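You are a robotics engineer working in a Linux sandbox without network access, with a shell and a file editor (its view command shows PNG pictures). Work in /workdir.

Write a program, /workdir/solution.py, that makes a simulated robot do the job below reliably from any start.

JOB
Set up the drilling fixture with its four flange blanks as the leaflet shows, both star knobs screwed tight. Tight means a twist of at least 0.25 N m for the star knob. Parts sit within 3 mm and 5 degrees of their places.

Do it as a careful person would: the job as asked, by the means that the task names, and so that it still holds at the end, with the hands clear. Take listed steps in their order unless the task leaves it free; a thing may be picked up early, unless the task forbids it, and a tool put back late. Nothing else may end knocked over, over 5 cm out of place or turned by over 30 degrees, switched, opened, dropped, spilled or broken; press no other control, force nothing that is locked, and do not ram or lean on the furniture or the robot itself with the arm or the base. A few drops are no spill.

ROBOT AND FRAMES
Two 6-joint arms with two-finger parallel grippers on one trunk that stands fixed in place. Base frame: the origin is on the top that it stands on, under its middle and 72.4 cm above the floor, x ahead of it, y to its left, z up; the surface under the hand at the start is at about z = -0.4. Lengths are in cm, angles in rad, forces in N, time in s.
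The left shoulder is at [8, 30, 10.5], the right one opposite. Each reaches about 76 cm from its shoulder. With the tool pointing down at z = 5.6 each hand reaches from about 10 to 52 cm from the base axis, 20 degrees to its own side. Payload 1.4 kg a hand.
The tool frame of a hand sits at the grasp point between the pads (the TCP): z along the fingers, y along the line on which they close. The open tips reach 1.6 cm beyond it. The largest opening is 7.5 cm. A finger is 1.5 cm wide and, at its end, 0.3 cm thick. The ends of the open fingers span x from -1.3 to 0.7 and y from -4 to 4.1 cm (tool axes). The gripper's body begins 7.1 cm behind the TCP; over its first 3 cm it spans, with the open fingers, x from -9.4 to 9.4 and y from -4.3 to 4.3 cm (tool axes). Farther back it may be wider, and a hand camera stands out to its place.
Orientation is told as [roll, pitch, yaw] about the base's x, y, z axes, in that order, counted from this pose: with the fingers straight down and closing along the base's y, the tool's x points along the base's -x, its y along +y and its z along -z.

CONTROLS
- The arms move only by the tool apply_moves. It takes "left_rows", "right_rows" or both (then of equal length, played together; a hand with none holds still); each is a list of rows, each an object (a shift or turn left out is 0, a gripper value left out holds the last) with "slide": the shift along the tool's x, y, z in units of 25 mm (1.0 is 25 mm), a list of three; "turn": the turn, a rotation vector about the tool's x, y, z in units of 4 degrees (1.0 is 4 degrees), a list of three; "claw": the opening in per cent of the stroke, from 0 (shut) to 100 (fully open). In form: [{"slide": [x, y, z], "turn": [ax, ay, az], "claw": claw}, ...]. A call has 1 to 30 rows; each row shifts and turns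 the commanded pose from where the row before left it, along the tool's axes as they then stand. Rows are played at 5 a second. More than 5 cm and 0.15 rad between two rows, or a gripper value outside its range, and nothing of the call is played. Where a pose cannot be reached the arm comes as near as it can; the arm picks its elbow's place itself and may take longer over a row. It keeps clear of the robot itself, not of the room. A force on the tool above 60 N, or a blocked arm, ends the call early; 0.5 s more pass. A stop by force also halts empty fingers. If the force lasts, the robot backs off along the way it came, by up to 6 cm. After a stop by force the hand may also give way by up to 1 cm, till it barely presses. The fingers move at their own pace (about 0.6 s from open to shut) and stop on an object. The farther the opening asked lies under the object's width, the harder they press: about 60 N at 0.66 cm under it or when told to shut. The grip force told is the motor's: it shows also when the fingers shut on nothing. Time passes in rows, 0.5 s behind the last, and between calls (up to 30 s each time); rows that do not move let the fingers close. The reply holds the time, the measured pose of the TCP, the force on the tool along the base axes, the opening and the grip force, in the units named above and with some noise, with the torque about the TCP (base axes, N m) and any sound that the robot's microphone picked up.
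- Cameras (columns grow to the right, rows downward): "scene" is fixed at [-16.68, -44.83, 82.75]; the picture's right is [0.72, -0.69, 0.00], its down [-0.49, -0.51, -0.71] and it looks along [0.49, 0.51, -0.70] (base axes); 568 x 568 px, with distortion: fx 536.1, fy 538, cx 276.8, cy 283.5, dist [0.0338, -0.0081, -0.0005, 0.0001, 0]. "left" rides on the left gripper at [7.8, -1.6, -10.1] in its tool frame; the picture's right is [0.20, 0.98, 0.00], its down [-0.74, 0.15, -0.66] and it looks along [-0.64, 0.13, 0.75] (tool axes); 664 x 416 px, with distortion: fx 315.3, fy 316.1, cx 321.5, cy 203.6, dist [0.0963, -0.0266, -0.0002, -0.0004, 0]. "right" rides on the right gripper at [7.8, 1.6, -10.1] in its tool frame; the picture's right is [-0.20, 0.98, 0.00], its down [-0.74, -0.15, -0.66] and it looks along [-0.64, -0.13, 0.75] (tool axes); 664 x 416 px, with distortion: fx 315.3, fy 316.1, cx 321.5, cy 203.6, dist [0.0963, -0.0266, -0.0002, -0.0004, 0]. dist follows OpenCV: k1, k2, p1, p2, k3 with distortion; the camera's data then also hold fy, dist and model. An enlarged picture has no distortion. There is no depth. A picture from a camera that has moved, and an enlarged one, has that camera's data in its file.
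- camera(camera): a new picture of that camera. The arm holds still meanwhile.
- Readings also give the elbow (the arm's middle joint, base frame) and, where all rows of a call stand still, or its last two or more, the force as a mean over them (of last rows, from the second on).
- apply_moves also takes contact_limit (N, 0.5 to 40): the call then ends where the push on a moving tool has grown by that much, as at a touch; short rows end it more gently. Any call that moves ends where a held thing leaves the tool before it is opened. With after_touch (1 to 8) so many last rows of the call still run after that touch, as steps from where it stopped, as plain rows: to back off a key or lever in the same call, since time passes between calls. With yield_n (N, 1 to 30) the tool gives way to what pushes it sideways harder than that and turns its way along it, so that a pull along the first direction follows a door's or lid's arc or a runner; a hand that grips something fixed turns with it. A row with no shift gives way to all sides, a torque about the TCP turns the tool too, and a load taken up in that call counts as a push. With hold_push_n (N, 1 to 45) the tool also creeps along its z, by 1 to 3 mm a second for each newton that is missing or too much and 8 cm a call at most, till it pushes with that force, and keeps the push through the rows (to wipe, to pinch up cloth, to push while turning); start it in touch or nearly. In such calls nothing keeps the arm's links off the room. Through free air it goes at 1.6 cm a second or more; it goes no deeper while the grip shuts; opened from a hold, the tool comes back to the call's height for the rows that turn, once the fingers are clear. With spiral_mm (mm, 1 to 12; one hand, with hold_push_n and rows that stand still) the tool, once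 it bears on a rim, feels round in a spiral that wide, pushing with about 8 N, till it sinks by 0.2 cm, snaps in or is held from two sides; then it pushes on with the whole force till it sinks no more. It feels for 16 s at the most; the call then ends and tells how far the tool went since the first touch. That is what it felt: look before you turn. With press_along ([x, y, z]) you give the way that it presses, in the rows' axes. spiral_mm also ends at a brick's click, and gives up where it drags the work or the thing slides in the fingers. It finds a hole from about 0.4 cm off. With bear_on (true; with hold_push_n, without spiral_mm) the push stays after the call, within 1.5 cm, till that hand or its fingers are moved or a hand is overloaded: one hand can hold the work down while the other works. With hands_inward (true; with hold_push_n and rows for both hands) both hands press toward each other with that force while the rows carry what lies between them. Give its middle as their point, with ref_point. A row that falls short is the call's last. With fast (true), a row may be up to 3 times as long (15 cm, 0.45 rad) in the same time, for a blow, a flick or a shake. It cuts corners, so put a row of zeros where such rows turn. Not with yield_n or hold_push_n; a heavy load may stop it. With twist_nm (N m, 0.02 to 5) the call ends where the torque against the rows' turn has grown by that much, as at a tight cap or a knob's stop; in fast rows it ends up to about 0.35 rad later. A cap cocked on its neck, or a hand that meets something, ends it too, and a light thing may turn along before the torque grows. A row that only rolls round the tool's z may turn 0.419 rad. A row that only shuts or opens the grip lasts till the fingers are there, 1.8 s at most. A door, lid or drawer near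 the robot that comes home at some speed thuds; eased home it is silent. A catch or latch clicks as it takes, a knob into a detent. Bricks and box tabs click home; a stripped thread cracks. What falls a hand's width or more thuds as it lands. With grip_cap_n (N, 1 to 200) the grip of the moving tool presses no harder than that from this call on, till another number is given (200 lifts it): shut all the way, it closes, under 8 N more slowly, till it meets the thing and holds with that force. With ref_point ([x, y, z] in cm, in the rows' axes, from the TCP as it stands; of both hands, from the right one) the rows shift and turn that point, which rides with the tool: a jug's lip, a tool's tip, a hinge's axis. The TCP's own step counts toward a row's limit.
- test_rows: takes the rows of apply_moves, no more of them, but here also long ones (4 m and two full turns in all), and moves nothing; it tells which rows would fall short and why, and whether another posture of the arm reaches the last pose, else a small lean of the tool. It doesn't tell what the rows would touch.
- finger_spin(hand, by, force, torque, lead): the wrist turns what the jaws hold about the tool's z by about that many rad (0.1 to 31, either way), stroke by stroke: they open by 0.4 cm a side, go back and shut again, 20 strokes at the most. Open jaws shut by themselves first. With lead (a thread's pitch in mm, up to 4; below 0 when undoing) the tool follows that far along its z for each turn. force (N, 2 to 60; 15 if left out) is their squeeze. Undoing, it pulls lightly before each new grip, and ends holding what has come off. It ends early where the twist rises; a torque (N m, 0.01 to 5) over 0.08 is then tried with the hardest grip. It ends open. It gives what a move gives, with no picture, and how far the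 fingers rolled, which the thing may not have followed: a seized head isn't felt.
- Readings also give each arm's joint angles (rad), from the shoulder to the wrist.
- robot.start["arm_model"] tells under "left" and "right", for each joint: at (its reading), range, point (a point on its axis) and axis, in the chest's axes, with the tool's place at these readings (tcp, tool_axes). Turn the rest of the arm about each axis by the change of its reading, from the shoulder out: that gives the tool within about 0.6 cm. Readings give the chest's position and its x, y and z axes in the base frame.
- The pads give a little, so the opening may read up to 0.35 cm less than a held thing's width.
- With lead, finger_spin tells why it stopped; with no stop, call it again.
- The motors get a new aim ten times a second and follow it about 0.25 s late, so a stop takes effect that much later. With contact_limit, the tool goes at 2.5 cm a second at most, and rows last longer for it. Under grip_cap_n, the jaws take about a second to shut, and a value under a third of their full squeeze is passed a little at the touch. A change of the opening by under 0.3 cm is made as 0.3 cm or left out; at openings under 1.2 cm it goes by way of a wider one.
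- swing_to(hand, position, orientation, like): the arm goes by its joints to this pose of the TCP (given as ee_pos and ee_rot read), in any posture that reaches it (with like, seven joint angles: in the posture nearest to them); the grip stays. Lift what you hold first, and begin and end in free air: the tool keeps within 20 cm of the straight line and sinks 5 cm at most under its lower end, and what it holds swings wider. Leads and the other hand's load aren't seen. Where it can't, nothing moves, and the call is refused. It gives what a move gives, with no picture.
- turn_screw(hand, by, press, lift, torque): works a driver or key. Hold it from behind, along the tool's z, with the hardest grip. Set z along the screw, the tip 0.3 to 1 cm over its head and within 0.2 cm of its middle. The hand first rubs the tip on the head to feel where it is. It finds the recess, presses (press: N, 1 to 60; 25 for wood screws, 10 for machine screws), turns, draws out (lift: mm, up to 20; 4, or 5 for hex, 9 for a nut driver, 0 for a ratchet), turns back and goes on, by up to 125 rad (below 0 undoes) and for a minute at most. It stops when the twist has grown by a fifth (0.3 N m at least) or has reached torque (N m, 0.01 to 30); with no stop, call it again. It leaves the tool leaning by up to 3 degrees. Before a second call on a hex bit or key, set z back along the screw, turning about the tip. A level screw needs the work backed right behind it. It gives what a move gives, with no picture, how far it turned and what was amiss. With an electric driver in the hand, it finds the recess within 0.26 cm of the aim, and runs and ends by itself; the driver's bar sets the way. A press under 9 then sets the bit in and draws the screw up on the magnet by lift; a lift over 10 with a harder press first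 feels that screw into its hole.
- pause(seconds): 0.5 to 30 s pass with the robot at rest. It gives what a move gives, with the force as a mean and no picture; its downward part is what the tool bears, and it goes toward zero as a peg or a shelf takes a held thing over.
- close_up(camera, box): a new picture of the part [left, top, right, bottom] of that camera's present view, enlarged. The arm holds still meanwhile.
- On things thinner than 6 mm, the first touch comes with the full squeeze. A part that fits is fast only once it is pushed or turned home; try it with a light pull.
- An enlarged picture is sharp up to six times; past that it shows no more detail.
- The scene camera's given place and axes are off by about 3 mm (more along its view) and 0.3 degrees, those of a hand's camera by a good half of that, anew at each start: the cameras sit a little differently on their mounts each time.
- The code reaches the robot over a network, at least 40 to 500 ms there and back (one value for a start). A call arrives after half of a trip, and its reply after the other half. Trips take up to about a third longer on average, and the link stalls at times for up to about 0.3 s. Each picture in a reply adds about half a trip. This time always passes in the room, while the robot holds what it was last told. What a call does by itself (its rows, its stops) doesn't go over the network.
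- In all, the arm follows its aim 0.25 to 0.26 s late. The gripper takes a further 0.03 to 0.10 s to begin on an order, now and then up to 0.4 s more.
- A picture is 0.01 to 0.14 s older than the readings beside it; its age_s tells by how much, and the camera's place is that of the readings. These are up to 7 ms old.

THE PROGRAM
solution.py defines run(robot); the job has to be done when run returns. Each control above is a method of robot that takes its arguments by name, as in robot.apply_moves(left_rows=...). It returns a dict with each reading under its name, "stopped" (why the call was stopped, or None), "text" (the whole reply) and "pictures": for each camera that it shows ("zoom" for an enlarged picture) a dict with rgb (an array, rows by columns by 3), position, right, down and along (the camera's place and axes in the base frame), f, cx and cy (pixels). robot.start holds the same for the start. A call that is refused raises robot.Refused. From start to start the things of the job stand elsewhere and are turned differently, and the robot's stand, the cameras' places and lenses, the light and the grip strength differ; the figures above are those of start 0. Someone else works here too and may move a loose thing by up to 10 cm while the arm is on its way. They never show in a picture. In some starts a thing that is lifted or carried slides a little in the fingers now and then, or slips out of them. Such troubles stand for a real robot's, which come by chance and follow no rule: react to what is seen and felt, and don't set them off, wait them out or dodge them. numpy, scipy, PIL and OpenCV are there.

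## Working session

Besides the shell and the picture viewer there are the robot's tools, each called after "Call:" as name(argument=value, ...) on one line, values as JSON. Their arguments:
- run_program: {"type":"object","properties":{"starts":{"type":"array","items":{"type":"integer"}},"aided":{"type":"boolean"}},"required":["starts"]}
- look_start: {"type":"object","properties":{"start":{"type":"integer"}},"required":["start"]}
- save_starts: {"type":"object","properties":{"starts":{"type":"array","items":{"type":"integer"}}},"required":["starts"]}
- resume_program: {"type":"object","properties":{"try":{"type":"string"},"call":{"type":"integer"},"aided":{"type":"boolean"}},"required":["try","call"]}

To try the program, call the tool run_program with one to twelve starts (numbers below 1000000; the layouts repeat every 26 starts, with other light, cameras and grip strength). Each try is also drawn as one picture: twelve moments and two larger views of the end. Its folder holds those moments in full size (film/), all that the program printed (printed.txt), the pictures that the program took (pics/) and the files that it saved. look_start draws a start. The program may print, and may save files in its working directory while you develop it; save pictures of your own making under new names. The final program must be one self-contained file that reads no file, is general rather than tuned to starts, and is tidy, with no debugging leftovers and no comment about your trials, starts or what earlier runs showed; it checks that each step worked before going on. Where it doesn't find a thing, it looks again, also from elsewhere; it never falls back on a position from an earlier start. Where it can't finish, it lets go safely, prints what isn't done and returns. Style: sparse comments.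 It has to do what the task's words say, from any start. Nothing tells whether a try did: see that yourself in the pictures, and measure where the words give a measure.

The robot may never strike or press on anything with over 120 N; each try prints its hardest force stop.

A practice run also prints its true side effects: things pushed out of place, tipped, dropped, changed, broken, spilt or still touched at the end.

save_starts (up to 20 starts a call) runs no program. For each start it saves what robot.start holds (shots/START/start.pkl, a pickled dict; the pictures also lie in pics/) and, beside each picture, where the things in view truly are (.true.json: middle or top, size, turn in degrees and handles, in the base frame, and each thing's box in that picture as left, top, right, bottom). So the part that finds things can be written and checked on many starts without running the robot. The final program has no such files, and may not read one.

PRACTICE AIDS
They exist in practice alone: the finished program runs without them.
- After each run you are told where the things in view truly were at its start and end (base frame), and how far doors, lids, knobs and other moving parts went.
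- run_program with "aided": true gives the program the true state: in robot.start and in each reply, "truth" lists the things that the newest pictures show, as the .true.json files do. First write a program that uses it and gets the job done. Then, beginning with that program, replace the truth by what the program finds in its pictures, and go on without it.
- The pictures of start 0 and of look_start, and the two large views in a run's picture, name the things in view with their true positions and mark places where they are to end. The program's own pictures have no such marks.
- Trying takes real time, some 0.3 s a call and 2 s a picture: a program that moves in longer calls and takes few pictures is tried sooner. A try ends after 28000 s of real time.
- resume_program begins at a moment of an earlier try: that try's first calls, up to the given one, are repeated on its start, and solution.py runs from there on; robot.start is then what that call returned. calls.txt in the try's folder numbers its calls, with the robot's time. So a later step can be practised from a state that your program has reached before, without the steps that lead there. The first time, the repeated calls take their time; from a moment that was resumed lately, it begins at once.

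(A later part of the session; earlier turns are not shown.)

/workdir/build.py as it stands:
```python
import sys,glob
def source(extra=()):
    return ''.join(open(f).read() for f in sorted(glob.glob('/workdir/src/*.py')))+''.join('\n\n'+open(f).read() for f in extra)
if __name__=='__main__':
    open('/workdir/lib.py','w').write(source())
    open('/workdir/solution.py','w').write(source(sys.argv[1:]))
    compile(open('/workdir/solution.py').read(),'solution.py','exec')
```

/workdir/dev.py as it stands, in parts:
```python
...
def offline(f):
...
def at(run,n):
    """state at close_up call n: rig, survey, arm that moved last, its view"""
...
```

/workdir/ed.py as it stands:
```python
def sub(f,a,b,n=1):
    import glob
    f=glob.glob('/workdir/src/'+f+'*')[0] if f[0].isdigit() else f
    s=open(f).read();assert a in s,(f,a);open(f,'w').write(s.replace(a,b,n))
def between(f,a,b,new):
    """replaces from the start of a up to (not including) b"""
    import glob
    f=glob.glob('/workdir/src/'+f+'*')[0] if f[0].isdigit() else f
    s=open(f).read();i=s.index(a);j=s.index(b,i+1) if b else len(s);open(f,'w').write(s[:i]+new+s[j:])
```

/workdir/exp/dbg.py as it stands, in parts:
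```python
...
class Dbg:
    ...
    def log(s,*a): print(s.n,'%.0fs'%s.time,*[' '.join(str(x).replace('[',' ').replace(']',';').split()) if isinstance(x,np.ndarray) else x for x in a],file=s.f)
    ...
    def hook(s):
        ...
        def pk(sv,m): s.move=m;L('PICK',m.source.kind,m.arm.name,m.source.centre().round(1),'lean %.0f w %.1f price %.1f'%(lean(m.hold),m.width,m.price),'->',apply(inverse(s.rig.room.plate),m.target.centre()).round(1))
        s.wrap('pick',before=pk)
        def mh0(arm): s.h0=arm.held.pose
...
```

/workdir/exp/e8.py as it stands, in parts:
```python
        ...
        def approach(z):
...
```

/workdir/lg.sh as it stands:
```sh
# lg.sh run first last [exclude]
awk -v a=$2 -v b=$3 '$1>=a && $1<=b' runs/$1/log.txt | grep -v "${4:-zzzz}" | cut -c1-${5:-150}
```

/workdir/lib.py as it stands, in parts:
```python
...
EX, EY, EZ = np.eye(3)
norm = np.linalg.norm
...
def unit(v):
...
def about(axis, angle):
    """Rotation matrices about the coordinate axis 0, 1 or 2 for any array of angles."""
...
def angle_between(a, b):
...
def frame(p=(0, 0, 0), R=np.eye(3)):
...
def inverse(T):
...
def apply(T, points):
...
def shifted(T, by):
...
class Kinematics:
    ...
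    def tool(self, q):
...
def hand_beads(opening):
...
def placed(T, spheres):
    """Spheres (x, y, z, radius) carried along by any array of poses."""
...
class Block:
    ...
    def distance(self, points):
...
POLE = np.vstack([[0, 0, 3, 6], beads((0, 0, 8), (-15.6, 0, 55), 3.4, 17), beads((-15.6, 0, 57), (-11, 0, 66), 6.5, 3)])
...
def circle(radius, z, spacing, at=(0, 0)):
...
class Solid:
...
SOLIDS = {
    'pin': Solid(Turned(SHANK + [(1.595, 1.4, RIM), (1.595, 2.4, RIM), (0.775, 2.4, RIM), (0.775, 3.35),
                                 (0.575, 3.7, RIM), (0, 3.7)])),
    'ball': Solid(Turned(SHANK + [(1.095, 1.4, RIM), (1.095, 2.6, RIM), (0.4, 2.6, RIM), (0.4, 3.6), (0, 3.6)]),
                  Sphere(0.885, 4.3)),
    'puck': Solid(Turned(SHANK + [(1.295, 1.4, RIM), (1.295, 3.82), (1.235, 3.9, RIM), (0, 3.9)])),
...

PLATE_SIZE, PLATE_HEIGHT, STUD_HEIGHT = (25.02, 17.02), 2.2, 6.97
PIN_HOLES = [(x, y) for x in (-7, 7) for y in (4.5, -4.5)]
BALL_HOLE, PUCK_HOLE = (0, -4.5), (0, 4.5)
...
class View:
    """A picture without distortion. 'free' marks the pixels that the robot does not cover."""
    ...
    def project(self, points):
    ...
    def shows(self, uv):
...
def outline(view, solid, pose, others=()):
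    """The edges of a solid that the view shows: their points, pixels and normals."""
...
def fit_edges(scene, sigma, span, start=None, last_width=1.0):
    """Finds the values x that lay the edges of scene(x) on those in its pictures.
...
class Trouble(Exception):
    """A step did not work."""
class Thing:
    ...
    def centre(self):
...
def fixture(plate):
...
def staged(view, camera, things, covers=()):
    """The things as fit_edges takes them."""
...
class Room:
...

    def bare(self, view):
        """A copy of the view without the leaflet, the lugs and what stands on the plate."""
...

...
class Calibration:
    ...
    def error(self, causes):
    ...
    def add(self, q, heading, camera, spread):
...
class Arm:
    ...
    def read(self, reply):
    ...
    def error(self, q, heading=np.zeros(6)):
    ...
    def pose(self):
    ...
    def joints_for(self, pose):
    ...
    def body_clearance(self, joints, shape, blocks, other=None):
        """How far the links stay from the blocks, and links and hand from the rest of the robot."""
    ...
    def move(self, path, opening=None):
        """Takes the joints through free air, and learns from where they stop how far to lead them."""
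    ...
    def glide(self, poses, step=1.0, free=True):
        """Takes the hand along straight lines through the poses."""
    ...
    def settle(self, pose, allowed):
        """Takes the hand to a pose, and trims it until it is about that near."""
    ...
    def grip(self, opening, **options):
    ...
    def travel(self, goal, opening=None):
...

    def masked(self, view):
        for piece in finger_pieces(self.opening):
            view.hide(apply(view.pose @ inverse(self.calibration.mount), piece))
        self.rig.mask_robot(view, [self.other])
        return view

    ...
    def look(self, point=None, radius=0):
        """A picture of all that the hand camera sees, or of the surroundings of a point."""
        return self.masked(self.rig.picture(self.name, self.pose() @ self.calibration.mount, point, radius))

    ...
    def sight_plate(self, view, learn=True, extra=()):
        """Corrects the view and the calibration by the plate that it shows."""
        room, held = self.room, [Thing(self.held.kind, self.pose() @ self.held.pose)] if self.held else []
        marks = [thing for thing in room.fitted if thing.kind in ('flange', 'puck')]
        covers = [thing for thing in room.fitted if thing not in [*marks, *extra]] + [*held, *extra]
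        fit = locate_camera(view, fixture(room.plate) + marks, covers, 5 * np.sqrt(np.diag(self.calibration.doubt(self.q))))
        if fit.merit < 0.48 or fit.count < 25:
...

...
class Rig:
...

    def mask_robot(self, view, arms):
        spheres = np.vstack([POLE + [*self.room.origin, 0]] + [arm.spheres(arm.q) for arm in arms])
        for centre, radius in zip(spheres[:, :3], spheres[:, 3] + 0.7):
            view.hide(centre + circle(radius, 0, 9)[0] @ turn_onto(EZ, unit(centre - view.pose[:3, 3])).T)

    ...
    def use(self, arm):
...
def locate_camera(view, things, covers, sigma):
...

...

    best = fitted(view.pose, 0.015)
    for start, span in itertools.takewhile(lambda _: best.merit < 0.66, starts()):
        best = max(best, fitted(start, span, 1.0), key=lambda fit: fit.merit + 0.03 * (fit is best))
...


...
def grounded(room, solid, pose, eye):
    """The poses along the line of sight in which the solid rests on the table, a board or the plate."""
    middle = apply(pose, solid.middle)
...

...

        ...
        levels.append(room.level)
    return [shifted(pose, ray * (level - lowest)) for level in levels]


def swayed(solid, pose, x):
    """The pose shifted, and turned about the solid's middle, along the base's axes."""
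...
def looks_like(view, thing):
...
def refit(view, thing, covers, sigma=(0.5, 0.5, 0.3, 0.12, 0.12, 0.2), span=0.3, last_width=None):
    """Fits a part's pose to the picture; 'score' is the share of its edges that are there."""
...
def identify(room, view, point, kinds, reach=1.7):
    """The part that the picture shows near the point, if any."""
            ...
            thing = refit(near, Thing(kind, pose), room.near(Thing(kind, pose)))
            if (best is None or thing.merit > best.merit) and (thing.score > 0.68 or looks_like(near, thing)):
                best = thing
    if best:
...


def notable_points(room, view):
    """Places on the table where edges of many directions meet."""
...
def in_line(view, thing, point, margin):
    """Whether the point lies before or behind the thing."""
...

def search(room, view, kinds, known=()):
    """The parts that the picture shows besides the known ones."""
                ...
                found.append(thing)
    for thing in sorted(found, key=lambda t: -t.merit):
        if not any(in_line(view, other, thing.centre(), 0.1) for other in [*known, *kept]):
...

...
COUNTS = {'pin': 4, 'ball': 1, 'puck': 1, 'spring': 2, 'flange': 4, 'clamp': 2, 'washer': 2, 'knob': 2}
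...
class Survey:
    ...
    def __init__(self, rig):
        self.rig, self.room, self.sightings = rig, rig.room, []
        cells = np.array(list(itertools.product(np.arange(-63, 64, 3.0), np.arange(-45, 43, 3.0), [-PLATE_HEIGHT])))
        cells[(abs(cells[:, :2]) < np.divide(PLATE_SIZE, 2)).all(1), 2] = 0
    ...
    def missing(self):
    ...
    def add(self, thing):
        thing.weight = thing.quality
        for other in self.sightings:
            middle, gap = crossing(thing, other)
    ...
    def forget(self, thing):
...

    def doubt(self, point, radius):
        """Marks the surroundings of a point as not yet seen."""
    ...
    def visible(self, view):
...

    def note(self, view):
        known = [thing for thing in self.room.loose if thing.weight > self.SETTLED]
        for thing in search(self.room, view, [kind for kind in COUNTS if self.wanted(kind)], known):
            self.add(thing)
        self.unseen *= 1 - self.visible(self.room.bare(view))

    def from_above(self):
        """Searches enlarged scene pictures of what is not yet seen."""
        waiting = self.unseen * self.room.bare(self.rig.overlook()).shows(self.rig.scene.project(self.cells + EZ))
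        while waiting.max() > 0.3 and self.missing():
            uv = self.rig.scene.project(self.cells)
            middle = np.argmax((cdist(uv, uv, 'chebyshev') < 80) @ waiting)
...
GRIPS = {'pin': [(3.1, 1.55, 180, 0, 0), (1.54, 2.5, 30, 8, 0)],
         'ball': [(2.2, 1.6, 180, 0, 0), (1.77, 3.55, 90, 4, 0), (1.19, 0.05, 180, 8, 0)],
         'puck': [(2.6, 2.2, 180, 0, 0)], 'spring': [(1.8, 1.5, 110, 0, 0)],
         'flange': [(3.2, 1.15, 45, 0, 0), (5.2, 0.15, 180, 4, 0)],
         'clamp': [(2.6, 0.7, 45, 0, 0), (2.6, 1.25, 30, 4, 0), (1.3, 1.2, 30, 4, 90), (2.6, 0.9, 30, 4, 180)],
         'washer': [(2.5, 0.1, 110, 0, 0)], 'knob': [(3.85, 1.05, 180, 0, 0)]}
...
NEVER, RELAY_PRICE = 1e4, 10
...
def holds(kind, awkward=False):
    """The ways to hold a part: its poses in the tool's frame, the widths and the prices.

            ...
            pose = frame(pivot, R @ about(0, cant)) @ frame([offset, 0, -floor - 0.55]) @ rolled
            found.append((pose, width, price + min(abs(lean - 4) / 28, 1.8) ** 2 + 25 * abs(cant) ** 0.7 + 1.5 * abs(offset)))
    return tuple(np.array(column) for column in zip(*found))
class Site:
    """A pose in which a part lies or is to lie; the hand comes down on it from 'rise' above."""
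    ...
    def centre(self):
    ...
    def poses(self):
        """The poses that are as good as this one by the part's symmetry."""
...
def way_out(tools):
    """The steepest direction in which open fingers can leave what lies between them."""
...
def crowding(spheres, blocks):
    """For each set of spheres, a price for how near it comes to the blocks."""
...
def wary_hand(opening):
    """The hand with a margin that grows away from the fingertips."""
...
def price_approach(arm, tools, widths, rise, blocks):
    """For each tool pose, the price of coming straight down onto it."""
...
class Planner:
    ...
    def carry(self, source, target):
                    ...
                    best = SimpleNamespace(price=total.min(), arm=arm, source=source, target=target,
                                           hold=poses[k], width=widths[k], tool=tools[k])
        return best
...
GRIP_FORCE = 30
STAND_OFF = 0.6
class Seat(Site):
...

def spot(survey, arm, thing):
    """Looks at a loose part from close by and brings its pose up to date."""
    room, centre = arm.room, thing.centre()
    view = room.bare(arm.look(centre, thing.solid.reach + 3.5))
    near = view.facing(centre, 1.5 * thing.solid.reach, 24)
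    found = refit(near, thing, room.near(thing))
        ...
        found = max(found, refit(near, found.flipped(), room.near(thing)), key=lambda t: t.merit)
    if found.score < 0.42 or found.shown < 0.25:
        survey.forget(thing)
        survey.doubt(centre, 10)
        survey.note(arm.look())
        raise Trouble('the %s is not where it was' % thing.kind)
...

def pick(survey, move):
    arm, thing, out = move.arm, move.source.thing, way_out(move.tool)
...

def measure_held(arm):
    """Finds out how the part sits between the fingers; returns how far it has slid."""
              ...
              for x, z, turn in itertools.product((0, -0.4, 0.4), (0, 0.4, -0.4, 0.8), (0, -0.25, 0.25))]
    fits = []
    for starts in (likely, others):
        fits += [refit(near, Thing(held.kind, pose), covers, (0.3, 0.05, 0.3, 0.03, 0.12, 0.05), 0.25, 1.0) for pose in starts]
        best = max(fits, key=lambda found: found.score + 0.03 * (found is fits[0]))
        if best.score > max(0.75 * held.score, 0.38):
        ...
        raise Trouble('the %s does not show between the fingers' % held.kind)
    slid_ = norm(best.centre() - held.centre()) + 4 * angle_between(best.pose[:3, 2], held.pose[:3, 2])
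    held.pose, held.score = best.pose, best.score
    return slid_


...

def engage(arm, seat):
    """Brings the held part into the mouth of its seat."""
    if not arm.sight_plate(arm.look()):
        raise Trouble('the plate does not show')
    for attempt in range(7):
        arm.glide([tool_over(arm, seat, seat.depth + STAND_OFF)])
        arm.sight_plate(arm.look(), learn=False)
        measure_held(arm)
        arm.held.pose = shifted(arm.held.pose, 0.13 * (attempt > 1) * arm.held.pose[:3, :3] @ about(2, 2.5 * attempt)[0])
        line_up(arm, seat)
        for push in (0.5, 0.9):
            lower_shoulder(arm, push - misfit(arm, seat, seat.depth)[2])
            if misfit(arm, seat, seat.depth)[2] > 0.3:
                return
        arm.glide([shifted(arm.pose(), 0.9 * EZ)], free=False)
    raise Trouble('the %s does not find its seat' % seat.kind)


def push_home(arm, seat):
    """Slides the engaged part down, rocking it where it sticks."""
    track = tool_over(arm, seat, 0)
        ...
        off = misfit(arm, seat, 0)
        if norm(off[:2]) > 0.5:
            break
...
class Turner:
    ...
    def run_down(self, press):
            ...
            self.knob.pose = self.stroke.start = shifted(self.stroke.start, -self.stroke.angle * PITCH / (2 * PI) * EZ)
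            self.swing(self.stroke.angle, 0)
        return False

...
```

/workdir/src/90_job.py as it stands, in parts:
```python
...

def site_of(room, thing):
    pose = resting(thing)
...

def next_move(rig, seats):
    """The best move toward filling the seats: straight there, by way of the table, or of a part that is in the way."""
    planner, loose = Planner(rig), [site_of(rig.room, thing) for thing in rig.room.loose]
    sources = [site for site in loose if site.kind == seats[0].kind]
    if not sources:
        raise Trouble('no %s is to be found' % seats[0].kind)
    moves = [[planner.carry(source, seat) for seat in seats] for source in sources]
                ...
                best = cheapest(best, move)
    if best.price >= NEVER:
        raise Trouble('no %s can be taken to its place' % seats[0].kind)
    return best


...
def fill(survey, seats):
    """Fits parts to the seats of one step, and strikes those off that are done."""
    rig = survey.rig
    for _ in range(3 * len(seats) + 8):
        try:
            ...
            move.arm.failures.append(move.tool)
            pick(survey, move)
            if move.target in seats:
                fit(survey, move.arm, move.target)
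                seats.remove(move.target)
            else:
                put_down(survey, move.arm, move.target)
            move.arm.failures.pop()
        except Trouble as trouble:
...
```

View /tmp/a.png

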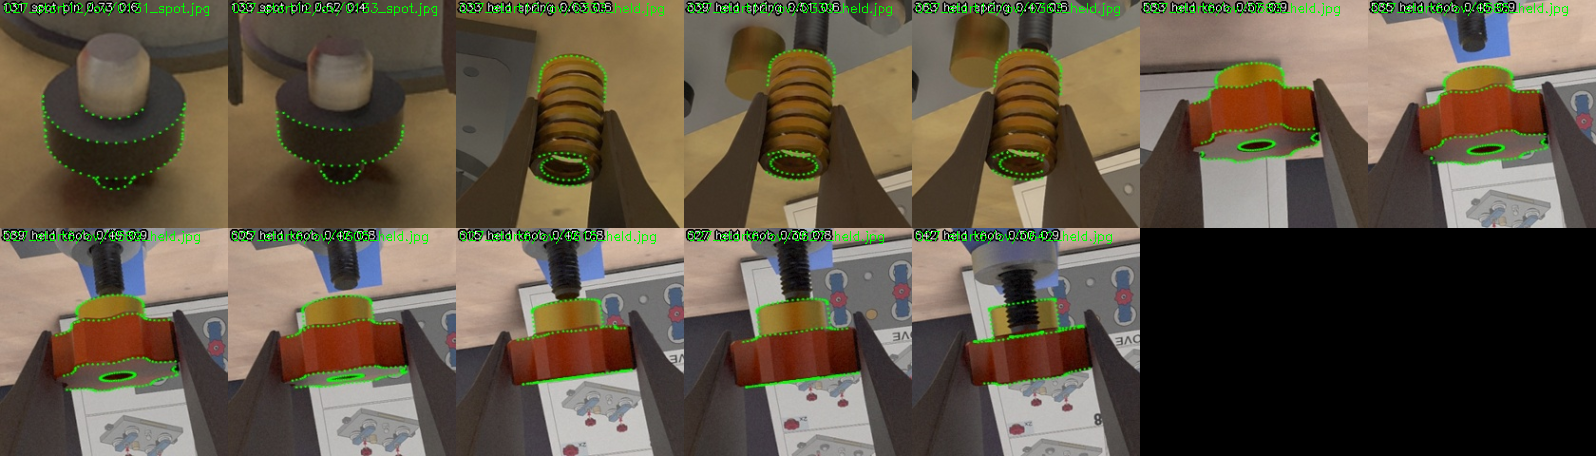

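```bash
cd /workdir && cat > t_h.py <<'E'
from dev import *
run=sys.argv[1];ims=[]
for r in pickle.load(open(f'runs/{run}/fits.pkl','rb')):
    if r['n'] in map(int,sys.argv[2:]) and r['tag']=='held':
        v=View(cv2.imdecode(r['png'],1),r['f'],r['c'],r['vpose'],cv2.imdecode(r['free'],0));t=Thing(r['kind'],r['pose'])
        ray=unit(t.centre()-v.pose[:3,3]);o=[]
        for d in np.arange(-.2,.71,.1):
            fs=[]
            for turn in ((0,-.1,.1,-.2,.2) if t.kind=='knob' else [0]):
                P=shifted(t.pose,d*ray)@frame(R=about(2,turn));B=v.pose[:3,:3]
                fit=fit_edges(lambda x:staged(v,v.pose,[Thing(t.kind,swayed(t.solid,P,np.r_[B@x[:3],x[3:]]))]),(.1,.1,.001,.03,.1,.05),5);fs.append((fit.weakest,turn))
            o.append('%.2f(%.1f)'%max(fs))
        print(r['n'],' '.join(o))
        sc=2.2;im=cv2.resize((255*(v.rgb[...,::-1]/255.)**.7*(.6+.4*(v.free[...,None]>0))).astype(np.uint8),None,fx=sc,fy=sc,interpolation=cv2.INTER_CUBIC)
        for u in (outline(v,t.solid,t.pose)[1]+.5)*sc-.5: cv2.circle(im,tuple(np.round(u*16).astype(int)),12,(0,255,0),-1,cv2.LINE_AA,4)
        h=len(im);ims.append(im[h//5:-h//5,h//7:-h//7])
cv2.imwrite('/tmp/a.png',np.hstack(ims))
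E
python t_h.py 027_start6 583 585 605 615
```

```text
583 0.47(-0.1) 0.51(-0.1) 0.54(0.0) 0.55(0.0) 0.50(0.0) 0.43(0.0) 0.39(0.0) 0.40(0.1) 0.40(0.0) 0.37(0.0)
585 0.44(-0.1) 0.44(-0.1) 0.46(0.0) 0.52(0.0) 0.55(0.0) 0.54(0.0) 0.54(0.0) 0.51(0.0) 0.48(0.0) 0.46(0.1)
605 0.41(-0.1) 0.44(-0.1) 0.46(-0.1) 0.47(0.0) 0.52(0.0) 0.56(0.0) 0.56(0.0) 0.56(0.0) 0.53(0.0) 0.49(0.1)
615 0.44(0.0) 0.45(0.0) 0.42(0.2) 0.54(-0.2) 0.63(0.2) 0.65(0.2) 0.60(-0.1) 0.52(-0.2) 0.40(-0.2) 0.33(-0.2)
```

View /tmp/a.png

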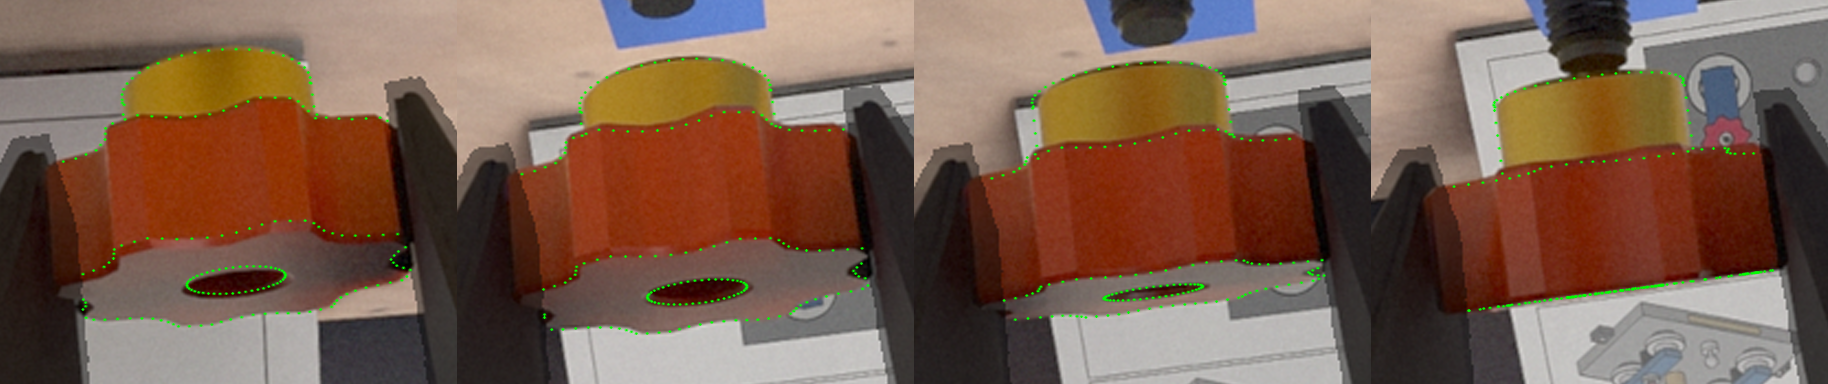

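```bash
cd /workdir && grep -n "class Fit" -A14 src/40_view.py | cut -d- -f2- ; cat > t_dep.py <<'E'
from dev import *
import collections,re
from multiprocessing import Pool
SG=(0.3, 0.05, 0.3, 0.03, 0.12, 0.05)
def job(f):
    cv2.setNumThreads(1);run=f.split('/')[1];L=open(f'runs/{run}/log.txt').read().split('\n');out=[]
    picks=[int(l.split()[0]) for l in L if ' PICK ' in l];low=[int(l.split()[0]) for l in L if ' lowered ' in l]
    seated={int(l.split()[0]):np.array(l.split()[4:7],float)/10 for l in L if ' SEATED ' in l}
    M=pickle.load(open(f'runs/{run}/moves.pkl','rb'));rig,_=offline(f'runs/{run}/state.pkl')
    for r in pickle.load(open(f,'rb')):
        if r['tag']!='held': continue
        v=View(cv2.imdecode(r['png'],1),r['f'],r['c'],r['vpose'],cv2.imdecode(r['free'],0));t=Thing(r['kind'],r['pose']);eye=v.pose[:3,3];ray=unit(t.centre()-eye)
        p=max(x for x in picks if x<r['n']);F=[refit(v,Thing(t.kind,shifted(t.pose,d*ray)),[],SG,.04,1.0) for d in (0,-.15,.15,-.3,.3,.45)]
        err=None
        if r['n'] in seated:
            m=[m for m in M if m['n']<r['n']][-1];a=rig.arms[m['arm']=='right'];w=a.true.tool(m['q1']+a.error(m['q1']))[:3,:3]@ray;err=(seated[r['n']][:2]@unit(w[:2]),norm(w[:2]))
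        out.append(dict(key=(run,p),n=r['n'],kind=t.kind,touched=any(p<x<=r['n'] for x in low),d0=norm(t.centre()-eye),ray=ray,d=[norm(x.centre()-eye) for x in F],s=[x.score for x in F],err=err))
    return out
with Pool(4) as P: R=sum(P.map(job,sorted(glob.glob('runs/02[67]_*/fits.pkl'))),[])
pickle.dump(R,open('/tmp/dep.pkl','wb'))
E
time python t_dep.py; cat > t_dep2.py <<'E'
import pickle,collections,numpy as np
R=pickle.load(open('/tmp/dep.pkl','rb'))
def soft(r,T): w=np.exp((np.array(r['s'])-max(r['s']))/T);return w@r['d']/w.sum()
Ms={'old':lambda r:r['d0'],'max':lambda r:soft(r,1e-4),'soft':lambda r:soft(r,.02),'soft4':lambda r:soft(r,.04)}
for kind in 'pin ball puck spring flange clamp washer knob'.split():
    G=collections.defaultdict(list)
    for r in R:
        if r['kind']==kind and not r['touched']: G[r['key']].append(r)
    o=[]
    for n,f in Ms.items():
        e=np.concatenate([np.diff([f(r) for r in g]) for g in G.values() if len(g)>1 and np.ptp([r['ray'] for r in g],axis=0).max()<.006])
        b=np.array([r['err'][0]-r['err'][1]*(f(r)-r['d0']) for r in R if r['kind']==kind and r['err']])
        o.append('%s %.3f/%.2f seat %+.2f±%.2f'%(n,e.std()/1.41,abs(e).max(),b.mean(),b.std()))
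    print(kind,' | '.join(o))
E
python t_dep2.py
```

```text
131:class Fit:
    """'score' is the share of the edges that are there, 'weakest' the same for the worst direction."""

    def __init__(self, x, spread, weights, normals):
        self.x, self.spread, self.count = x, spread, len(weights)
        self.score = weights.sum() / max(self.count, 8)
        shares = (normals @ circle(1, 0, 9)[0][:8, :2].T) ** 2
        self.weakest = (weights @ shares / (shares.sum(0) + 3)).min()


def fit_edges(scene, sigma, span, start=None, last_width=1.0):
    """Finds the values x that lay the edges of scene(x) on those in its pictures.

    scene(x) lists (view, camera pose, solid, its pose, what may hide it); sigma holds the
    expected size of each value, span the expected error in pixels.
pin old 0.013/0.09 seat +0.01±0.05 | max 0.018/0.08 seat +0.01±0.06 | soft 0.013/0.08 seat +0.01±0.04 | soft4 0.013/0.08 seat +0.01±0.04
ball old 0.022/0.11 seat +0.06±0.04 | max 0.037/0.12 seat +0.05±0.06 | soft 0.027/0.11 seat +0.05±0.04 | soft4 0.026/0.11 seat +0.05±0.04
puck old 0.015/0.07 seat -0.03±0.05 | max 0.020/0.08 seat -0.04±0.05 | soft 0.015/0.06 seat -0.04±0.05 | soft4 0.014/0.05 seat -0.04±0.05
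spring old 0.063/0.32 seat +0.01±0.10 | max 0.092/0.44 seat -0.02±0.14 | soft 0.070/0.38 seat -0.02±0.12 | soft4 0.067/0.36 seat -0.02±0.11
flange old 0.009/0.06 seat +0.01±0.06 | max 0.010/0.07 seat +0.00±0.06 | soft 0.009/0.04 seat +0.00±0.06 | soft4 0.008/0.03 seat +0.00±0.06
clamp old 0.014/0.07 seat +0.02±0.07 | max 0.015/0.08 seat +0.01±0.07 | soft 0.014/0.07 seat +0.01±0.07 | soft4 0.014/0.07 seat +0.02±0.07
washer old 0.024/0.12 seat -0.04±0.07 | max 0.039/0.16 seat -0.05±0.08 | soft 0.027/0.13 seat -0.05±0.07 | soft4 0.027/0.12 seat -0.05±0.07
knob old 0.032/0.24 seat -0.04±0.09 | max 0.028/0.19 seat -0.04±0.09 | soft 0.028/0.20 seat -0.04±0.09 | soft4 0.029/0.21 seat -0.04±0.09
real	0m27.188s
user	0m50.767s
sys	0m1.421s
```

```bash
cd /workdir && for r in 027_start6 027_start3 027_start22; do echo $r; awk '/REACH/{printf "\n%s %s %s gap %s:",$1,$6,$8,$12} /swing/ && $4>0.7{printf " %s|%.0f,%.0f,%.0f",$6,$12,$13,$14} /STOP/{printf " STOP"}' runs/$r/log.txt | tail -n +2 | cut -c1-170; echo; done; ./lg.sh 027_start6 777 790 plate 200 | grep -v swing
```

```text
027_start6
724 7 180 gap 0.93: 0.11|-2,-1,0 0.09|-1,-1,0 0.05|0,-1,1 0.08|-0,-1,2 0.06|-1,-1,1 0.11|-1,-1,2 0.14|-1,-1,4
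759 7 180 gap 0.35: 0.09|-2,-1,0 0.08|-4,-1,3 0.09|-3,-1,4 0.09|-5,-1,5 0.40|-8,-1,6 STOP
790 30 180 gap 0.18: STOP -0.40|-9,-1,7
799 30 180 gap 0.16:
820 -0 180 gap 0.89: 0.06|2,-0,-0 0.09|1,-0,-1 0.11|1,-0,-1 0.07|1,-0,-0 0.08|1,-0,-2 0.07|2,-0,-2 0.13|0,-0,-2
855 -0 180 gap 0.37: 0.07|0,-1,-1 0.13|1,-1,-2 0.07|1,-1,-2 0.10|2,-1,-1 0.23|0,-1,-1 STOP -0.27|1,0,-4
889 -0 180 gap 0.02:

027_start3
732 7 180 gap 0.96: 0.08|-0,-1,-0 0.06|1,-1,-1 0.11|-0,-1,0 0.10|-0,-1,1 0.08|1,-1,1 0.02|2,-1,2 0.07|2,-1,3
767 7 180 gap 0.40: 0.08|-2,-0,-0 0.05|1,-1,4 0.08|1,-0,4 0.05|1,-0,4 0.21|2,-0,5 STOP -0.29|-9,-0,5
796 7 180 gap 0.03:
816 -0 180 gap 0.92: 0.05|-2,0,-0 0.07|0,0,-0 0.06|-1,0,1 0.08|-0,0,1 0.09|-2,1,2 0.10|0,0,3 0.08|-1,0,3
851 -0 180 gap 0.36: 0.09|-0,1,1 0.09|-1,1,2 0.10|-2,1,2 0.11|-1,0,2 0.24|-1,1,3 STOP -0.15|-1,1,2
883 -0 180 gap -0.01:

027_start22
711 -0 180 gap 0.91: 0.11|-2,-0,-2 0.07|-0,-0,-0 0.09|-0,0,-0 0.10|-0,-0,0 0.08|-1,-0,1 0.03|-0,-0,2 0.03|-0,-0,1
750 -0 180 gap 0.39: 0.06|-2,1,0 0.05|-0,0,1 0.07|-1,1,0 0.09|-1,1,0 0.25|-1,1,-0 STOP -0.05|-4,-0,-1
782 -0 180 gap 0.03:
799 -0 180 gap 0.92: 0.07|-1,-1,0 0.11|-0,-1,0 0.07|-1,-1,-0 0.06|-0,-1,0 0.05|-0,-1,0 0.09|-1,-1,1 0.13|-1,-1,1
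833 -0 180 gap 0.40: 0.09|-1,-1,1 0.08|-2,-1,1 0.09|-1,-1,1 0.07|-1,-0,0 0.26|-2,-1,-0 STOP -0.19|-3,-0,-2
865 -0 180 gap 0.02:

781 1481s STOP stopped in row 6 (right hand): the held thing left the tool; the commanded pose is now the measured one
781 1481s PRINT Trying again: the hand was held up at the knob (stopped in row 6 (right hand): the held thing left the tool; the commanded pose is now the measured one)
785 1490s   travel right lag -3. 7. -6. 9. 19. 11.;
787 1490s   DONE knob 0.75 0.99 1.5 -0.1 2. -0.8 -0.6 0.4;
790 1498s   settle 0.4 -1.1 1.1 0.1 0.1 -0.1;
790 1498s REACH right lean 30 stroke 180 price 6.8 gap 0.18
```

```bash
cd /workdir && grep -ln "def locate_camera" src/*.py; grep -n "^class Solid" -A32 src/30_shapes.py | cut -d- -f2-; grep -n "^def carried" -A12 src/*.py | cut -d- -f3-; grep -n "^class Block" -A22 src/*.py | cut -d- -f3-
```

```text
src/65_find.py
132:class Solid:
    def __init__(self, *pieces, spacing=0.2):
        self.pieces, self.spacing = pieces, spacing
        corners = np.vstack([piece.corners() for piece in pieces])
        self.hull = corners[ConvexHull(corners).vertices]
        self.middle = (corners.min(0) + corners.max(0)) / 2
        self.reach = norm(corners - self.middle, axis=1).max()
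        self.blocks = [block for piece in pieces for block in piece.blocks()]

    def inside(self, p):
        return np.any([piece.inside(p) for piece in self.pieces], axis=0)

    def hides(self, points, eye):
        """Which points cannot be seen from the eye; both are given in the solid's own frame."""
        ray = unit(eye - points)
        nearest = ((self.middle - points) * ray).sum(1)
        half = np.sqrt(np.maximum(self.reach ** 2 - norm(self.middle - points, axis=1) ** 2 + nearest ** 2, 0))
        hidden = (half > 0) & (nearest + half > 0.1)
        near = np.maximum(nearest - half, 0.08)[hidden, None]
        s = near + ((nearest + half)[hidden, None] - near) * np.linspace(0, 1, int(24 + 5 * self.reach)) ** 1.4
        hidden[hidden] = self.inside(points[hidden, None] + s[..., None] * ray[hidden, None]).any(1)
        return hidden

    def edges(self, eye):
        """Points on the edges that show from the eye, and the edges' directions."""
        found = [edge for piece in self.pieces for edge in piece.edges(eye, self.spacing)]
        points, along = np.vstack([e[0] for e in found]), np.vstack([e[1] for e in found])
        shown = ~self.hides(points, eye)
        return points[shown], along[shown]


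def rectangle(length, width):
    return np.array([[-1, -1], [1, -1], [1, 1], [-1, 1]]) * [length / 2, width / 2]
src/25_clear.py:33:def carried(solid, pose):
    hull = solid.hull[::len(solid.hull) // 24 + 1]
    return placed(pose, np.c_[hull, np.zeros(len(hull))])


def hand_beads(opening):
    finger = FINGER + [0, opening / 2, 0, 0]
    return np.vstack([finger, finger * [1, -1, 1, 1], PALM])


def placed(T, spheres):
    """Spheres (x, y, z, radius) carried along by any array of poses."""
    centres = spheres[:, :3] @ np.swapaxes(T[..., :3, :3], -1, -2) + T[..., None, :3, 3]
src/25_clear.py:49:class Block:
    """A box with three half sides, or a cylinder with a radius and a half height."""

    def __init__(self, pose, half):
        self.pose, self.half, self.reach = pose, np.array(half, float), norm(half)

    def moved(self, T):
        return Block(T @ self.pose, self.half)

    def distance(self, points):
        p = (points - self.pose[:3, 3]) @ self.pose[:3, :3]
        if len(self.half) == 2:
            p = np.stack([np.hypot(p[..., 0], p[..., 1]), p[..., 2]], -1)
        beyond = abs(p) - self.half
        return norm(np.maximum(beyond, 0), axis=-1) + np.minimum(beyond.max(-1), 0)


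def column(radius, low, high, at=(0, 0)):
    return Block(frame([*at, (low + high) / 2]), (radius, (high - low) / 2))


def slab(length, width, low, high, at=(0, 0)):
    return Block(frame([*at, (low + high) / 2]), (length / 2, width / 2, (high - low) / 2))
```

```bash
cd /workdir && python - <<'E'
from ed import *
# A
sub('65',"best.merit < 0.66, starts()","best.merit < (0.66 if len(things) < 4 else 0.57), starts()")
sub('35',"\nPLATE_SIZE, PLATE_HEIGHT","LANDMARKS = {kind: Solid(*SOLIDS[kind].pieces, spacing=0.6) for kind in ('flange', 'puck')}\n\nPLATE_SIZE, PLATE_HEIGHT")
sub('60',"""        marks = [thing for thing in room.fitted if thing.kind in ('flange', 'puck')]
        covers = [thing for thing in room.fitted if thing not in [*marks, *extra]] + [*held, *extra]
""","""        marks = [Thing(t.kind, t.pose, LANDMARKS[t.kind]) for t in room.fitted if t.kind in LANDMARKS]
        covers = [t for t in room.fitted if t.kind not in LANDMARKS and t not in extra] + [*held, *extra]
""")
# E
sub('60',"def masked(self, view):","def masked(self, view, before=None):")
sub('60',"self.rig.mask_robot(view, [self.other])","self.rig.mask_robot(view, [self.other], before)")
sub('60',"self.calibration.mount, point, radius))","self.calibration.mount, point, radius), point)")
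sub('60',"""    def mask_robot(self, view, arms):
        spheres = np.vstack([POLE + [*self.room.origin, 0]] + [arm.spheres(arm.q) for arm in arms])
""","""    def mask_robot(self, view, arms, before=None):
        \"\"\"Blanks out the robot, or as much of it as is nearer than a point.\"\"\"
        spheres = np.vstack([POLE + [*self.room.origin, 0]] + [arm.spheres(arm.q) for arm in arms])
        if before is not None:
            spheres = spheres[(spheres[:, :3] - before) @ (before - view.pose[:3, 3]) < 0]
""")
# B
sub('50',"    def bare(self, view):","""    def over_plate(self, point):
        return (abs(apply(inverse(self.plate), point)[:2]) < np.divide(PLATE_SIZE, 2)).all()

    def gap_to_fitted(self, points):
        return min((block.distance(points).min() for thing in self.fitted for block in thing.blocks()), default=9)

    def has_room_for(self, thing):
        \"\"\"Whether a sighted thing neither is a fitted part nor reaches into one.\"\"\"
        sight = unit(thing.centre() - thing.eye)
        return (self.gap_to_fitted(thing.centre()) > -0.4 and self.gap_to_fitted(apply(thing.pose, thing.solid.hull)) > -0.9 and
                all(norm(np.cross(t.centre() - thing.eye, sight)) > 0.7 for t in self.fitted if t.kind == thing.kind))

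    def bare(self, view):""")
sub('70',"rests on the table, a board or the plate.","rests on the table, a board or the fixture.")
sub('70',"    return [shifted(pose, ray * (level - lowest)) for level in levels]\n","""    for level in room.plate[2, 3] + np.array([1, 2, 3.2, 4.5, 6]):
        if room.gap_to_fitted(apply(pose, solid.hull) + ray * (level - lowest) - 0.5 * EZ) < 0.4:
            levels.append(level)
    return [shifted(pose, ray * (level - lowest)) for level in levels]
""")
sub('70',"""            if (best is None or thing.merit > best.merit) and (thing.score > 0.68 or looks_like(near, thing)):
""","""            if ((best is None or thing.merit > best.merit) and room.has_room_for(thing) and
                    (thing.score > 0.68 or looks_like(near, thing))):
""")
between('70',"def search(room","    for thing in sorted(found, key","""def fixture_points(room, view):
    \"\"\"Places all over the fixture, where edges are everywhere.\"\"\"
    points = apply(room.plate, list(itertools.product(np.linspace(-11.2, 11.2, 8), np.linspace(-6.8, 6.8, 5), [2.8])))
    return points[view.shows(view.project(points)) & (apply(inverse(view.pose), points)[:, 2] > 8)]


def search(room, view, points, kinds, known, least):
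    \"\"\"The parts that the picture shows near the points, besides the known ones.\"\"\"
    found, kept = [], []
    for point in points:
        if not any(in_line(view, thing, point, 0.6) for thing in known):
            thing = identify(room, view, point, kinds)
            if thing and thing.score > least and thing.shown > 0.3:
                found.append(thing)
""")
between('75',"    def note(self, view):","    def from_above","""    def note(self, view):
        room, bare = self.room, self.room.bare(view)
        known = [thing for thing in room.loose if thing.weight > self.SETTLED]
        for thing in search(room, bare, notable_points(room, bare), list(filter(self.wanted, COUNTS)), known, 0.38):
            self.add(thing)
        if room.fitted and self.last_taken in self.missing():
            for thing in search(room, view, fixture_points(room, view), [self.last_taken], known, 0.5):
                self.add(thing)
        self.unseen *= 1 - self.visible(bare)

""")
sub('75',"        self.rig, self.room, self.sightings = rig, rig.room, []\n","        self.rig, self.room, self.sightings, self.refuted, self.last_taken = rig, rig.room, [], [], None\n")
sub('75',"""        thing.weight = thing.quality
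""","""        thing.quality *= 0.4 ** sum(t.kind == thing.kind and norm(t.centre() - thing.centre()) < 2 for t in self.refuted)
        thing.weight, thing.surprises = thing.quality, 0
""")
sub('75',"    def doubt(self, point","""    def refute(self, thing):
        self.refuted.append(thing)
        self.forget(thing)
        self.doubt(thing.centre(), 10)

    def doubt(self, point""")
sub('85',"""    view = room.bare(arm.look(centre, thing.solid.reach + 3.5))
""","""    view = arm.look(centre, thing.solid.reach + 3.5)
    view = view if room.over_plate(centre) else room.bare(view)
""")
sub('85',"""    if found.score < 0.42 or found.shown < 0.25:
        survey.forget(thing)
        survey.doubt(centre, 10)
""","""    if found.score < 0.42 or found.shown < 0.25 or not room.has_room_for(found):
        survey.refute(thing)
""")
# C
sub('80',"found.append((pose, width, price","found.append((pose, max(width, 2.2), price")
sub('80',"its poses in the tool's frame, the widths and the prices.","its poses in the tool's frame, the widths to be spanned and the prices.")
sub('80',"hold=poses[k], width=widths[k], tool=tools[k])","hold=poses[k], width=widths[k], tool=tools[k], awkward=self.awkward)")
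between('85',"def pick(survey, move):","def measure_held","""def approach(survey, move):
    \"\"\"Takes the open hand to above the part; returns whether the move still suits what it sees there.\"\"\"
    arm, thing = move.arm, move.source.thing
    blocks = arm.room.blocks(without=[thing])
    opening = min((min(move.width + extra, arm.STROKE) for extra in (1.0, 1.4, 2.0)),
                  key=lambda o: crowding(placed(move.tool[None], wary_hand(o)), blocks)[0] - o -
                  9 * min(arm.body_clearance(arm.joints_for(move.tool), hand_beads(o), []), 2.5))
    arm.rig.use(arm)
    arm.travel(arm.joints_for(shifted(move.tool, move.source.rise * way_out(move.tool))), opening)
    moved = spot(survey, arm, thing)
    tool = nearest(site_of(arm.room, thing).poses() @ inverse(move.hold), move.tool)
    before, now = price_approach(arm, np.array([move.tool, tool]), np.full(2, move.width), move.source.rise, blocks)
    suits = moved < 3 and (now < before + 12 or moved < 0.7 + 0.4 * thing.surprises)
    thing.surprises = 0 if suits else thing.surprises + 1
    return suits


def pick(survey, move):
    arm, thing, out, opening = move.arm, move.source.thing, way_out(move.tool), move.arm.opening

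    def aim():
        return nearest(Site(thing.kind, resting(thing), thing).poses() @ inverse(move.hold), move.tool)

    tool = aim()
    try:
        arm.glide([shifted(tool, 0.9 * move.source.rise * out), shifted(tool, 0.9 * out)])
        if spot(survey, arm, thing) > 1.3:
            raise Trouble('the %s has moved' % thing.kind)
        tool = aim()
        arm.settle(tool, 0.2 if move.awkward else 0.12)
        arm.grip(0, grip_cap_n=GRIP_FORCE)
        if not any(-0.55 < arm.opening - grip[0] < 0.35 + 0.8 * move.awkward for grip in GRIPS[thing.kind]):
            arm.grip(opening)
            raise Trouble('the fingers missed the %s' % thing.kind)
        arm.held = Thing(thing.kind, inverse(arm.pose()) @ tool @ move.hold)
        arm.held.pose[1, 3], arm.held.width, arm.held.score = move.hold[1, 3], arm.opening, 0.6
        survey.last_taken = thing.kind
        survey.forget(thing)
    finally:
        arm.glide([shifted(tool, move.source.rise * out)], free=False)
    measure_held(arm)


""")
s=open('src/90_job.py').read();a=s.index('def site_of');b=s.index('def next_move');blk=s[a:b];open('src/90_job.py','w').write(s[:a]+s[b:])
sub('85',"def spot(survey",blk+"def spot(survey")
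sub('90',"""            pick(survey, move)
            if move.target in seats:
                fit(survey, move.arm, move.target)
                seats.remove(move.target)
            else:
                put_down(survey, move.arm, move.target)
""","""            if approach(survey, move):
                pick(survey, move)
                if move.target in seats:
                    fit(survey, move.arm, move.target)
                    seats.remove(move.target)
                else:
                    put_down(survey, move.arm, move.target)
""")
sub('90',"3 * len(seats) + 8","4 * len(seats) + 14")
sub('90',"def next_move(rig, seats):","def next_move(survey, seats):")
sub('90',"next_move(rig, seats)","next_move(survey, seats)")
sub('90',"    planner, loose = Planner(rig),","    rig = survey.rig\n    planner, loose = Planner(rig),")
sub('90',"    if not sources:\n","    sources = [site for site in sources if rig.room.over_plate(site.centre())] or sources\n    if not sources:\n")
sub('90',"""    if best.price >= NEVER:
""","""    if best.price >= NEVER:
        for source in sources:
            survey.refute(source.thing)
""")
# D
sub('85',"""    fits = []
    for starts in (likely, others):
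        fits += [refit(near, Thing(held.kind, pose), covers, (0.3, 0.05, 0.3, 0.03, 0.12, 0.05), 0.25, 1.0) for pose in starts]
""","""    sigma = (0.3, 0.05, 0.3, 0.03, 0.12, 0.05)
    fits = [refit(near, held, covers, sigma, 0.07, 1.0)]
    for starts in (likely, others):
        fits += [refit(near, Thing(held.kind, pose), covers, sigma, 0.25, 1.0) for pose in starts]
""")
sub('85',"found.score + 0.03 * (found is fits[0]))","found.score + 0.02 * (found in fits[:2]))")
sub('85',"""    slid_ = norm(best.centre() - held.centre()) + 4 * angle_between(best.pose[:3, 2], held.pose[:3, 2])
    held.pose, held.score = best.pose, best.score
    return slid_
""","""    step, sight = best.centre() - held.centre(), line_of_sight(arm)
    turn = angle_between(best.pose[:3, 2], held.pose[:3, 2])
    scatter = 0.5 * (step @ sight) * sight * (norm(np.cross(step, sight)) < 0.07)
    held.pose, held.score = shifted(best.pose, -scatter), best.score
    return norm(step) + 4 * turn
""")
sub('85',"def measure_held(arm):","""def line_of_sight(arm):
    return unit(arm.held.centre() - arm.calibration.mount[:3, 3])


def measure_held(arm):""")
between('85',"def engage(arm, seat):","def push_home","""def engage(arm, seat):
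    \"\"\"Brings the held part into the mouth of its seat, feeling along the way in which the camera is least sure.\"\"\"
    if not arm.sight_plate(arm.look()):
        raise Trouble('the plate does not show')
    for farther in (0, 0.12, -0.15, 0.32, -0.35, 0, 0.55, -0.55):
        arm.glide([tool_over(arm, seat, seat.depth + STAND_OFF)])
        arm.sight_plate(arm.look(), learn=False)
        measure_held(arm)
        seen, arm.held.pose = arm.held.pose, shifted(arm.held.pose, farther * line_of_sight(arm))
        line_up(arm, seat)
        for push in (0.5, 0.9):
            lower_shoulder(arm, push + max(farther, 0) - misfit(arm, seat, seat.depth)[2])
            if misfit(arm, seat, seat.depth)[2] > 0.3 + 0.7 * max(farther, 0):
                return
        arm.held.pose = seen
        arm.glide([shifted(arm.pose(), 0.9 * EZ)], free=False)
    raise Trouble('the %s does not find its seat' % seat.kind)


""")
sub('85',"if norm(off[:2]) > 0.5:","if norm(off[:2]) > 0.9:")
# H
sub('87',"""            self.swing(self.stroke.angle, 0)
""","""            sunk = self.tools(self.stroke.angle)[2, 3] - self.arm.pose()[2, 3]
            self.swing(self.stroke.angle, 0, -np.clip(sunk, 0, 0.4))
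""")
E
sed -i "s/s.wrap('pick',before=pk)/s.wrap('approach',before=pk)/" exp/dbg.py; cat exp/state.py; python build.py; cat > t_fx.py <<'E'
from dev import *
from multiprocessing import Pool
# on-fixture search on stored whole views after each fit: is the last part found, and what else?
def job(run):
    cv2.setNumThreads(1);out=[]
    for l in open(f'runs/{run}/log.txt'):
        if ' DONE ' in l and len(out)<24:
            n=int(l.split()[0])-1;kind=l.split()[3];rig,sv,a,v=at(run,n)
            if v is None: continue
            room=rig.room;t=time.time();F=search(room,v,fixture_points(room,v),[kind],[],.42)
            seats=[Seat(room.plate,k,p,*m) for k,ps,*m in STEPS if k==kind for p in ps]
            out.append((run,n,kind,time.time()-t,[(min(norm(s.centre()-f.centre()) for s in seats),f.score,f.quality,min([norm(x.centre()-f.centre()) for x in room.loose if x.kind==kind]+[9])) for f in F]))
    return out
with Pool(4) as P: R=sum(P.map(job,sys.argv[1:]),[])
for kind in COUNTS:
    r=[x for x in R if x[2]==kind];hit=[max([f[1] for f in x[4] if f[0]<1.2],default=0) for x in r]
    print(kind,len(r),'t %.1f'%np.mean([x[3] for x in r]),'hit',np.round(hit,2),'false',[(x[0][-2:],x[1],'%.1f %.2f %.2f'%f[:3]) for x in r for f in x[4] if f[0]>=1.2 and f[3]>2])
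E
time python t_fx.py 027_start{1,3,6,12} 2>&1 | cut -c1-400
```

```text
import pickle, time, os, traceback
KIND={'locating pin':'pin','flange blank':'flange','tooling ball':'ball','brass setting puck':'puck','lift spring':'spring','bridge clamp':'clamp','thick washer':'washer','star knob':'knob'}
def dump_state(rig,survey,full=True):
    room=rig.room;th=lambda t:{k:v for k,v in vars(t).items() if k not in('solid','seat')}
    return dict(start=dict(rig.robot.start) if full else None,level=room.level,origin=room.origin,plate=room.plate,furn=[(t.kind,t.pose,[b[0] for b in BOARDS].index(t.solid) if t.kind=='board' else None) for t in room.furniture],
      fitted=[th(t) for t in room.fitted],sightings=[th(t) for t in survey.sightings],unseen=survey.unseen,
      arms=[dict(cal={k:v for k,v in vars(a.calibration).items() if k not in('nominal','kinematics')},held=a.held and th(a.held),**{k:getattr(a,k) for k in('q','heading','command','lead','bias','rest','parked','opening','tracked','failures')}) for a in rig.arms])
def load_state(robot,S):
    robot.start=S['start'];rig=Rig(robot);room=rig.room
    def th(d):
        t=Thing(d['kind'],d['pose']);vars(t).update(d);return t
    room.level,room.origin,room.plate,room.unknown_height=S['level'],S['origin'],S['plate'],0
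    room.furniture=[Thing(k,p,BOARDS[b][0] if k=='board' else dict(plate=PLATE,stud=STUD,leaflet=LEAFLET)[k]) for k,p,b in S['furn']]
    room.fitted=[th(d) for d in S['fitted']]
    for a,d in zip(rig.arms,S['arms']):
        d=dict(dict(tracked=True),**d);vars(a.calibration).update(d.pop('cal'));a.true.base=a.nominal.base+a.calibration.values[:3];h=d.pop('held');a.held=h and th(h);d.pop('lead') if abs(d['lead']).max()<.1 else 0;vars(a).update(d)
    s=Survey(rig);s.sightings=[th(d) for d in S['sightings']];s.unseen=S['unseen']
    for t in s.sightings:
        if t.kind=='knob' and 'failures' not in S['arms'][0]: t.pose=t.pose@frame(R=about(2,PI/8))
    s.choose()
    return rig,s
pin 16 t 5.1 hit [0.67 0.56 0.   0.68 0.75 0.68 0.75 0.   0.75 0.75 0.77 0.72 0.64 0.56 0.63 0.  ] false [('t1', 105, '6.8 0.53 0.03'), ('12', 240, '2.4 0.47 0.12'), ('12', 240, '3.3 0.43 0.03')]
ball 4 t 5.5 hit [0.55 0.44 0.   0.49] false []
puck 4 t 1.8 hit [0.73 0.   0.   0.  ] false [('t6', 236, '1.2 0.46 0.15')]
spring 8 t 1.6 hit [0.   0.   0.71 0.71 0.   0.71 0.   0.  ] false [('t3', 397, '6.8 0.45 0.25'), ('12', 319, '6.4 0.44 0.24')]
flange 16 t 9.5 hit [0.59 0.65 0.59 0.78 0.68 0.56 0.85 0.71 0.63 0.62 0.55 0.77 0.64 0.64 0.61 0.71] false [('t1', 423, '4.6 0.43 0.18'), ('t1', 452, '1.2 0.58 0.12'), ('t3', 524, '1.2 0.76 0.30'), ('12', 457, '1.2 0.60 0.13'), ('12', 531, '1.2 0.51 0.11')]
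clamp 8 t 29.0 hit [0.81 0.81 0.79 0.81 0.82 0.82 0.82 0.8 ] false [('t6', 496, '1.8 0.43 0.02'), ('12', 626, '1.6 0.52 0.03')]
washer 8 t 9.5 hit [0.5  0.   0.54 0.49 0.   0.   0.59 0.  ] false [('t1', 587, '8.4 0.52 0.14'), ('t1', 587, '6.4 0.50 0.09'), ('t1', 622, '3.0 0.56 0.12'), ('t3', 654, '2.6 0.49 0.10'), ('t3', 654, '7.1 0.44 0.07'), ('t6', 532, '3.5 0.57 0.13'), ('t6', 532, '2.8 0.50 0.10'), ('t6', 570, '12.3 0.55 0.05'), ('t6', 570, '7.0 0.47 0.09'), ('12', 667, '8.0 0.44 0.10')]
knob 32 t 2.3 hit [0.   0.   0.   0.   0.   0.   0.   0.   0.   0.   0.   0.   0.   0.   0.75 0.73 0.   0.   0.   0.   0.   0.   0.   0.   0.   0.   0.   0.   0.   0.   0.   0.  ] false [('t1', 727, '2.8 0.42 0.05'), ('t1', 730, '5.7 0.42 0.05'), ('t6', 722, '2.2 0.50 0.03')]
real	2m55.836s
user	5m37.183s
sys	0m1.693s
```

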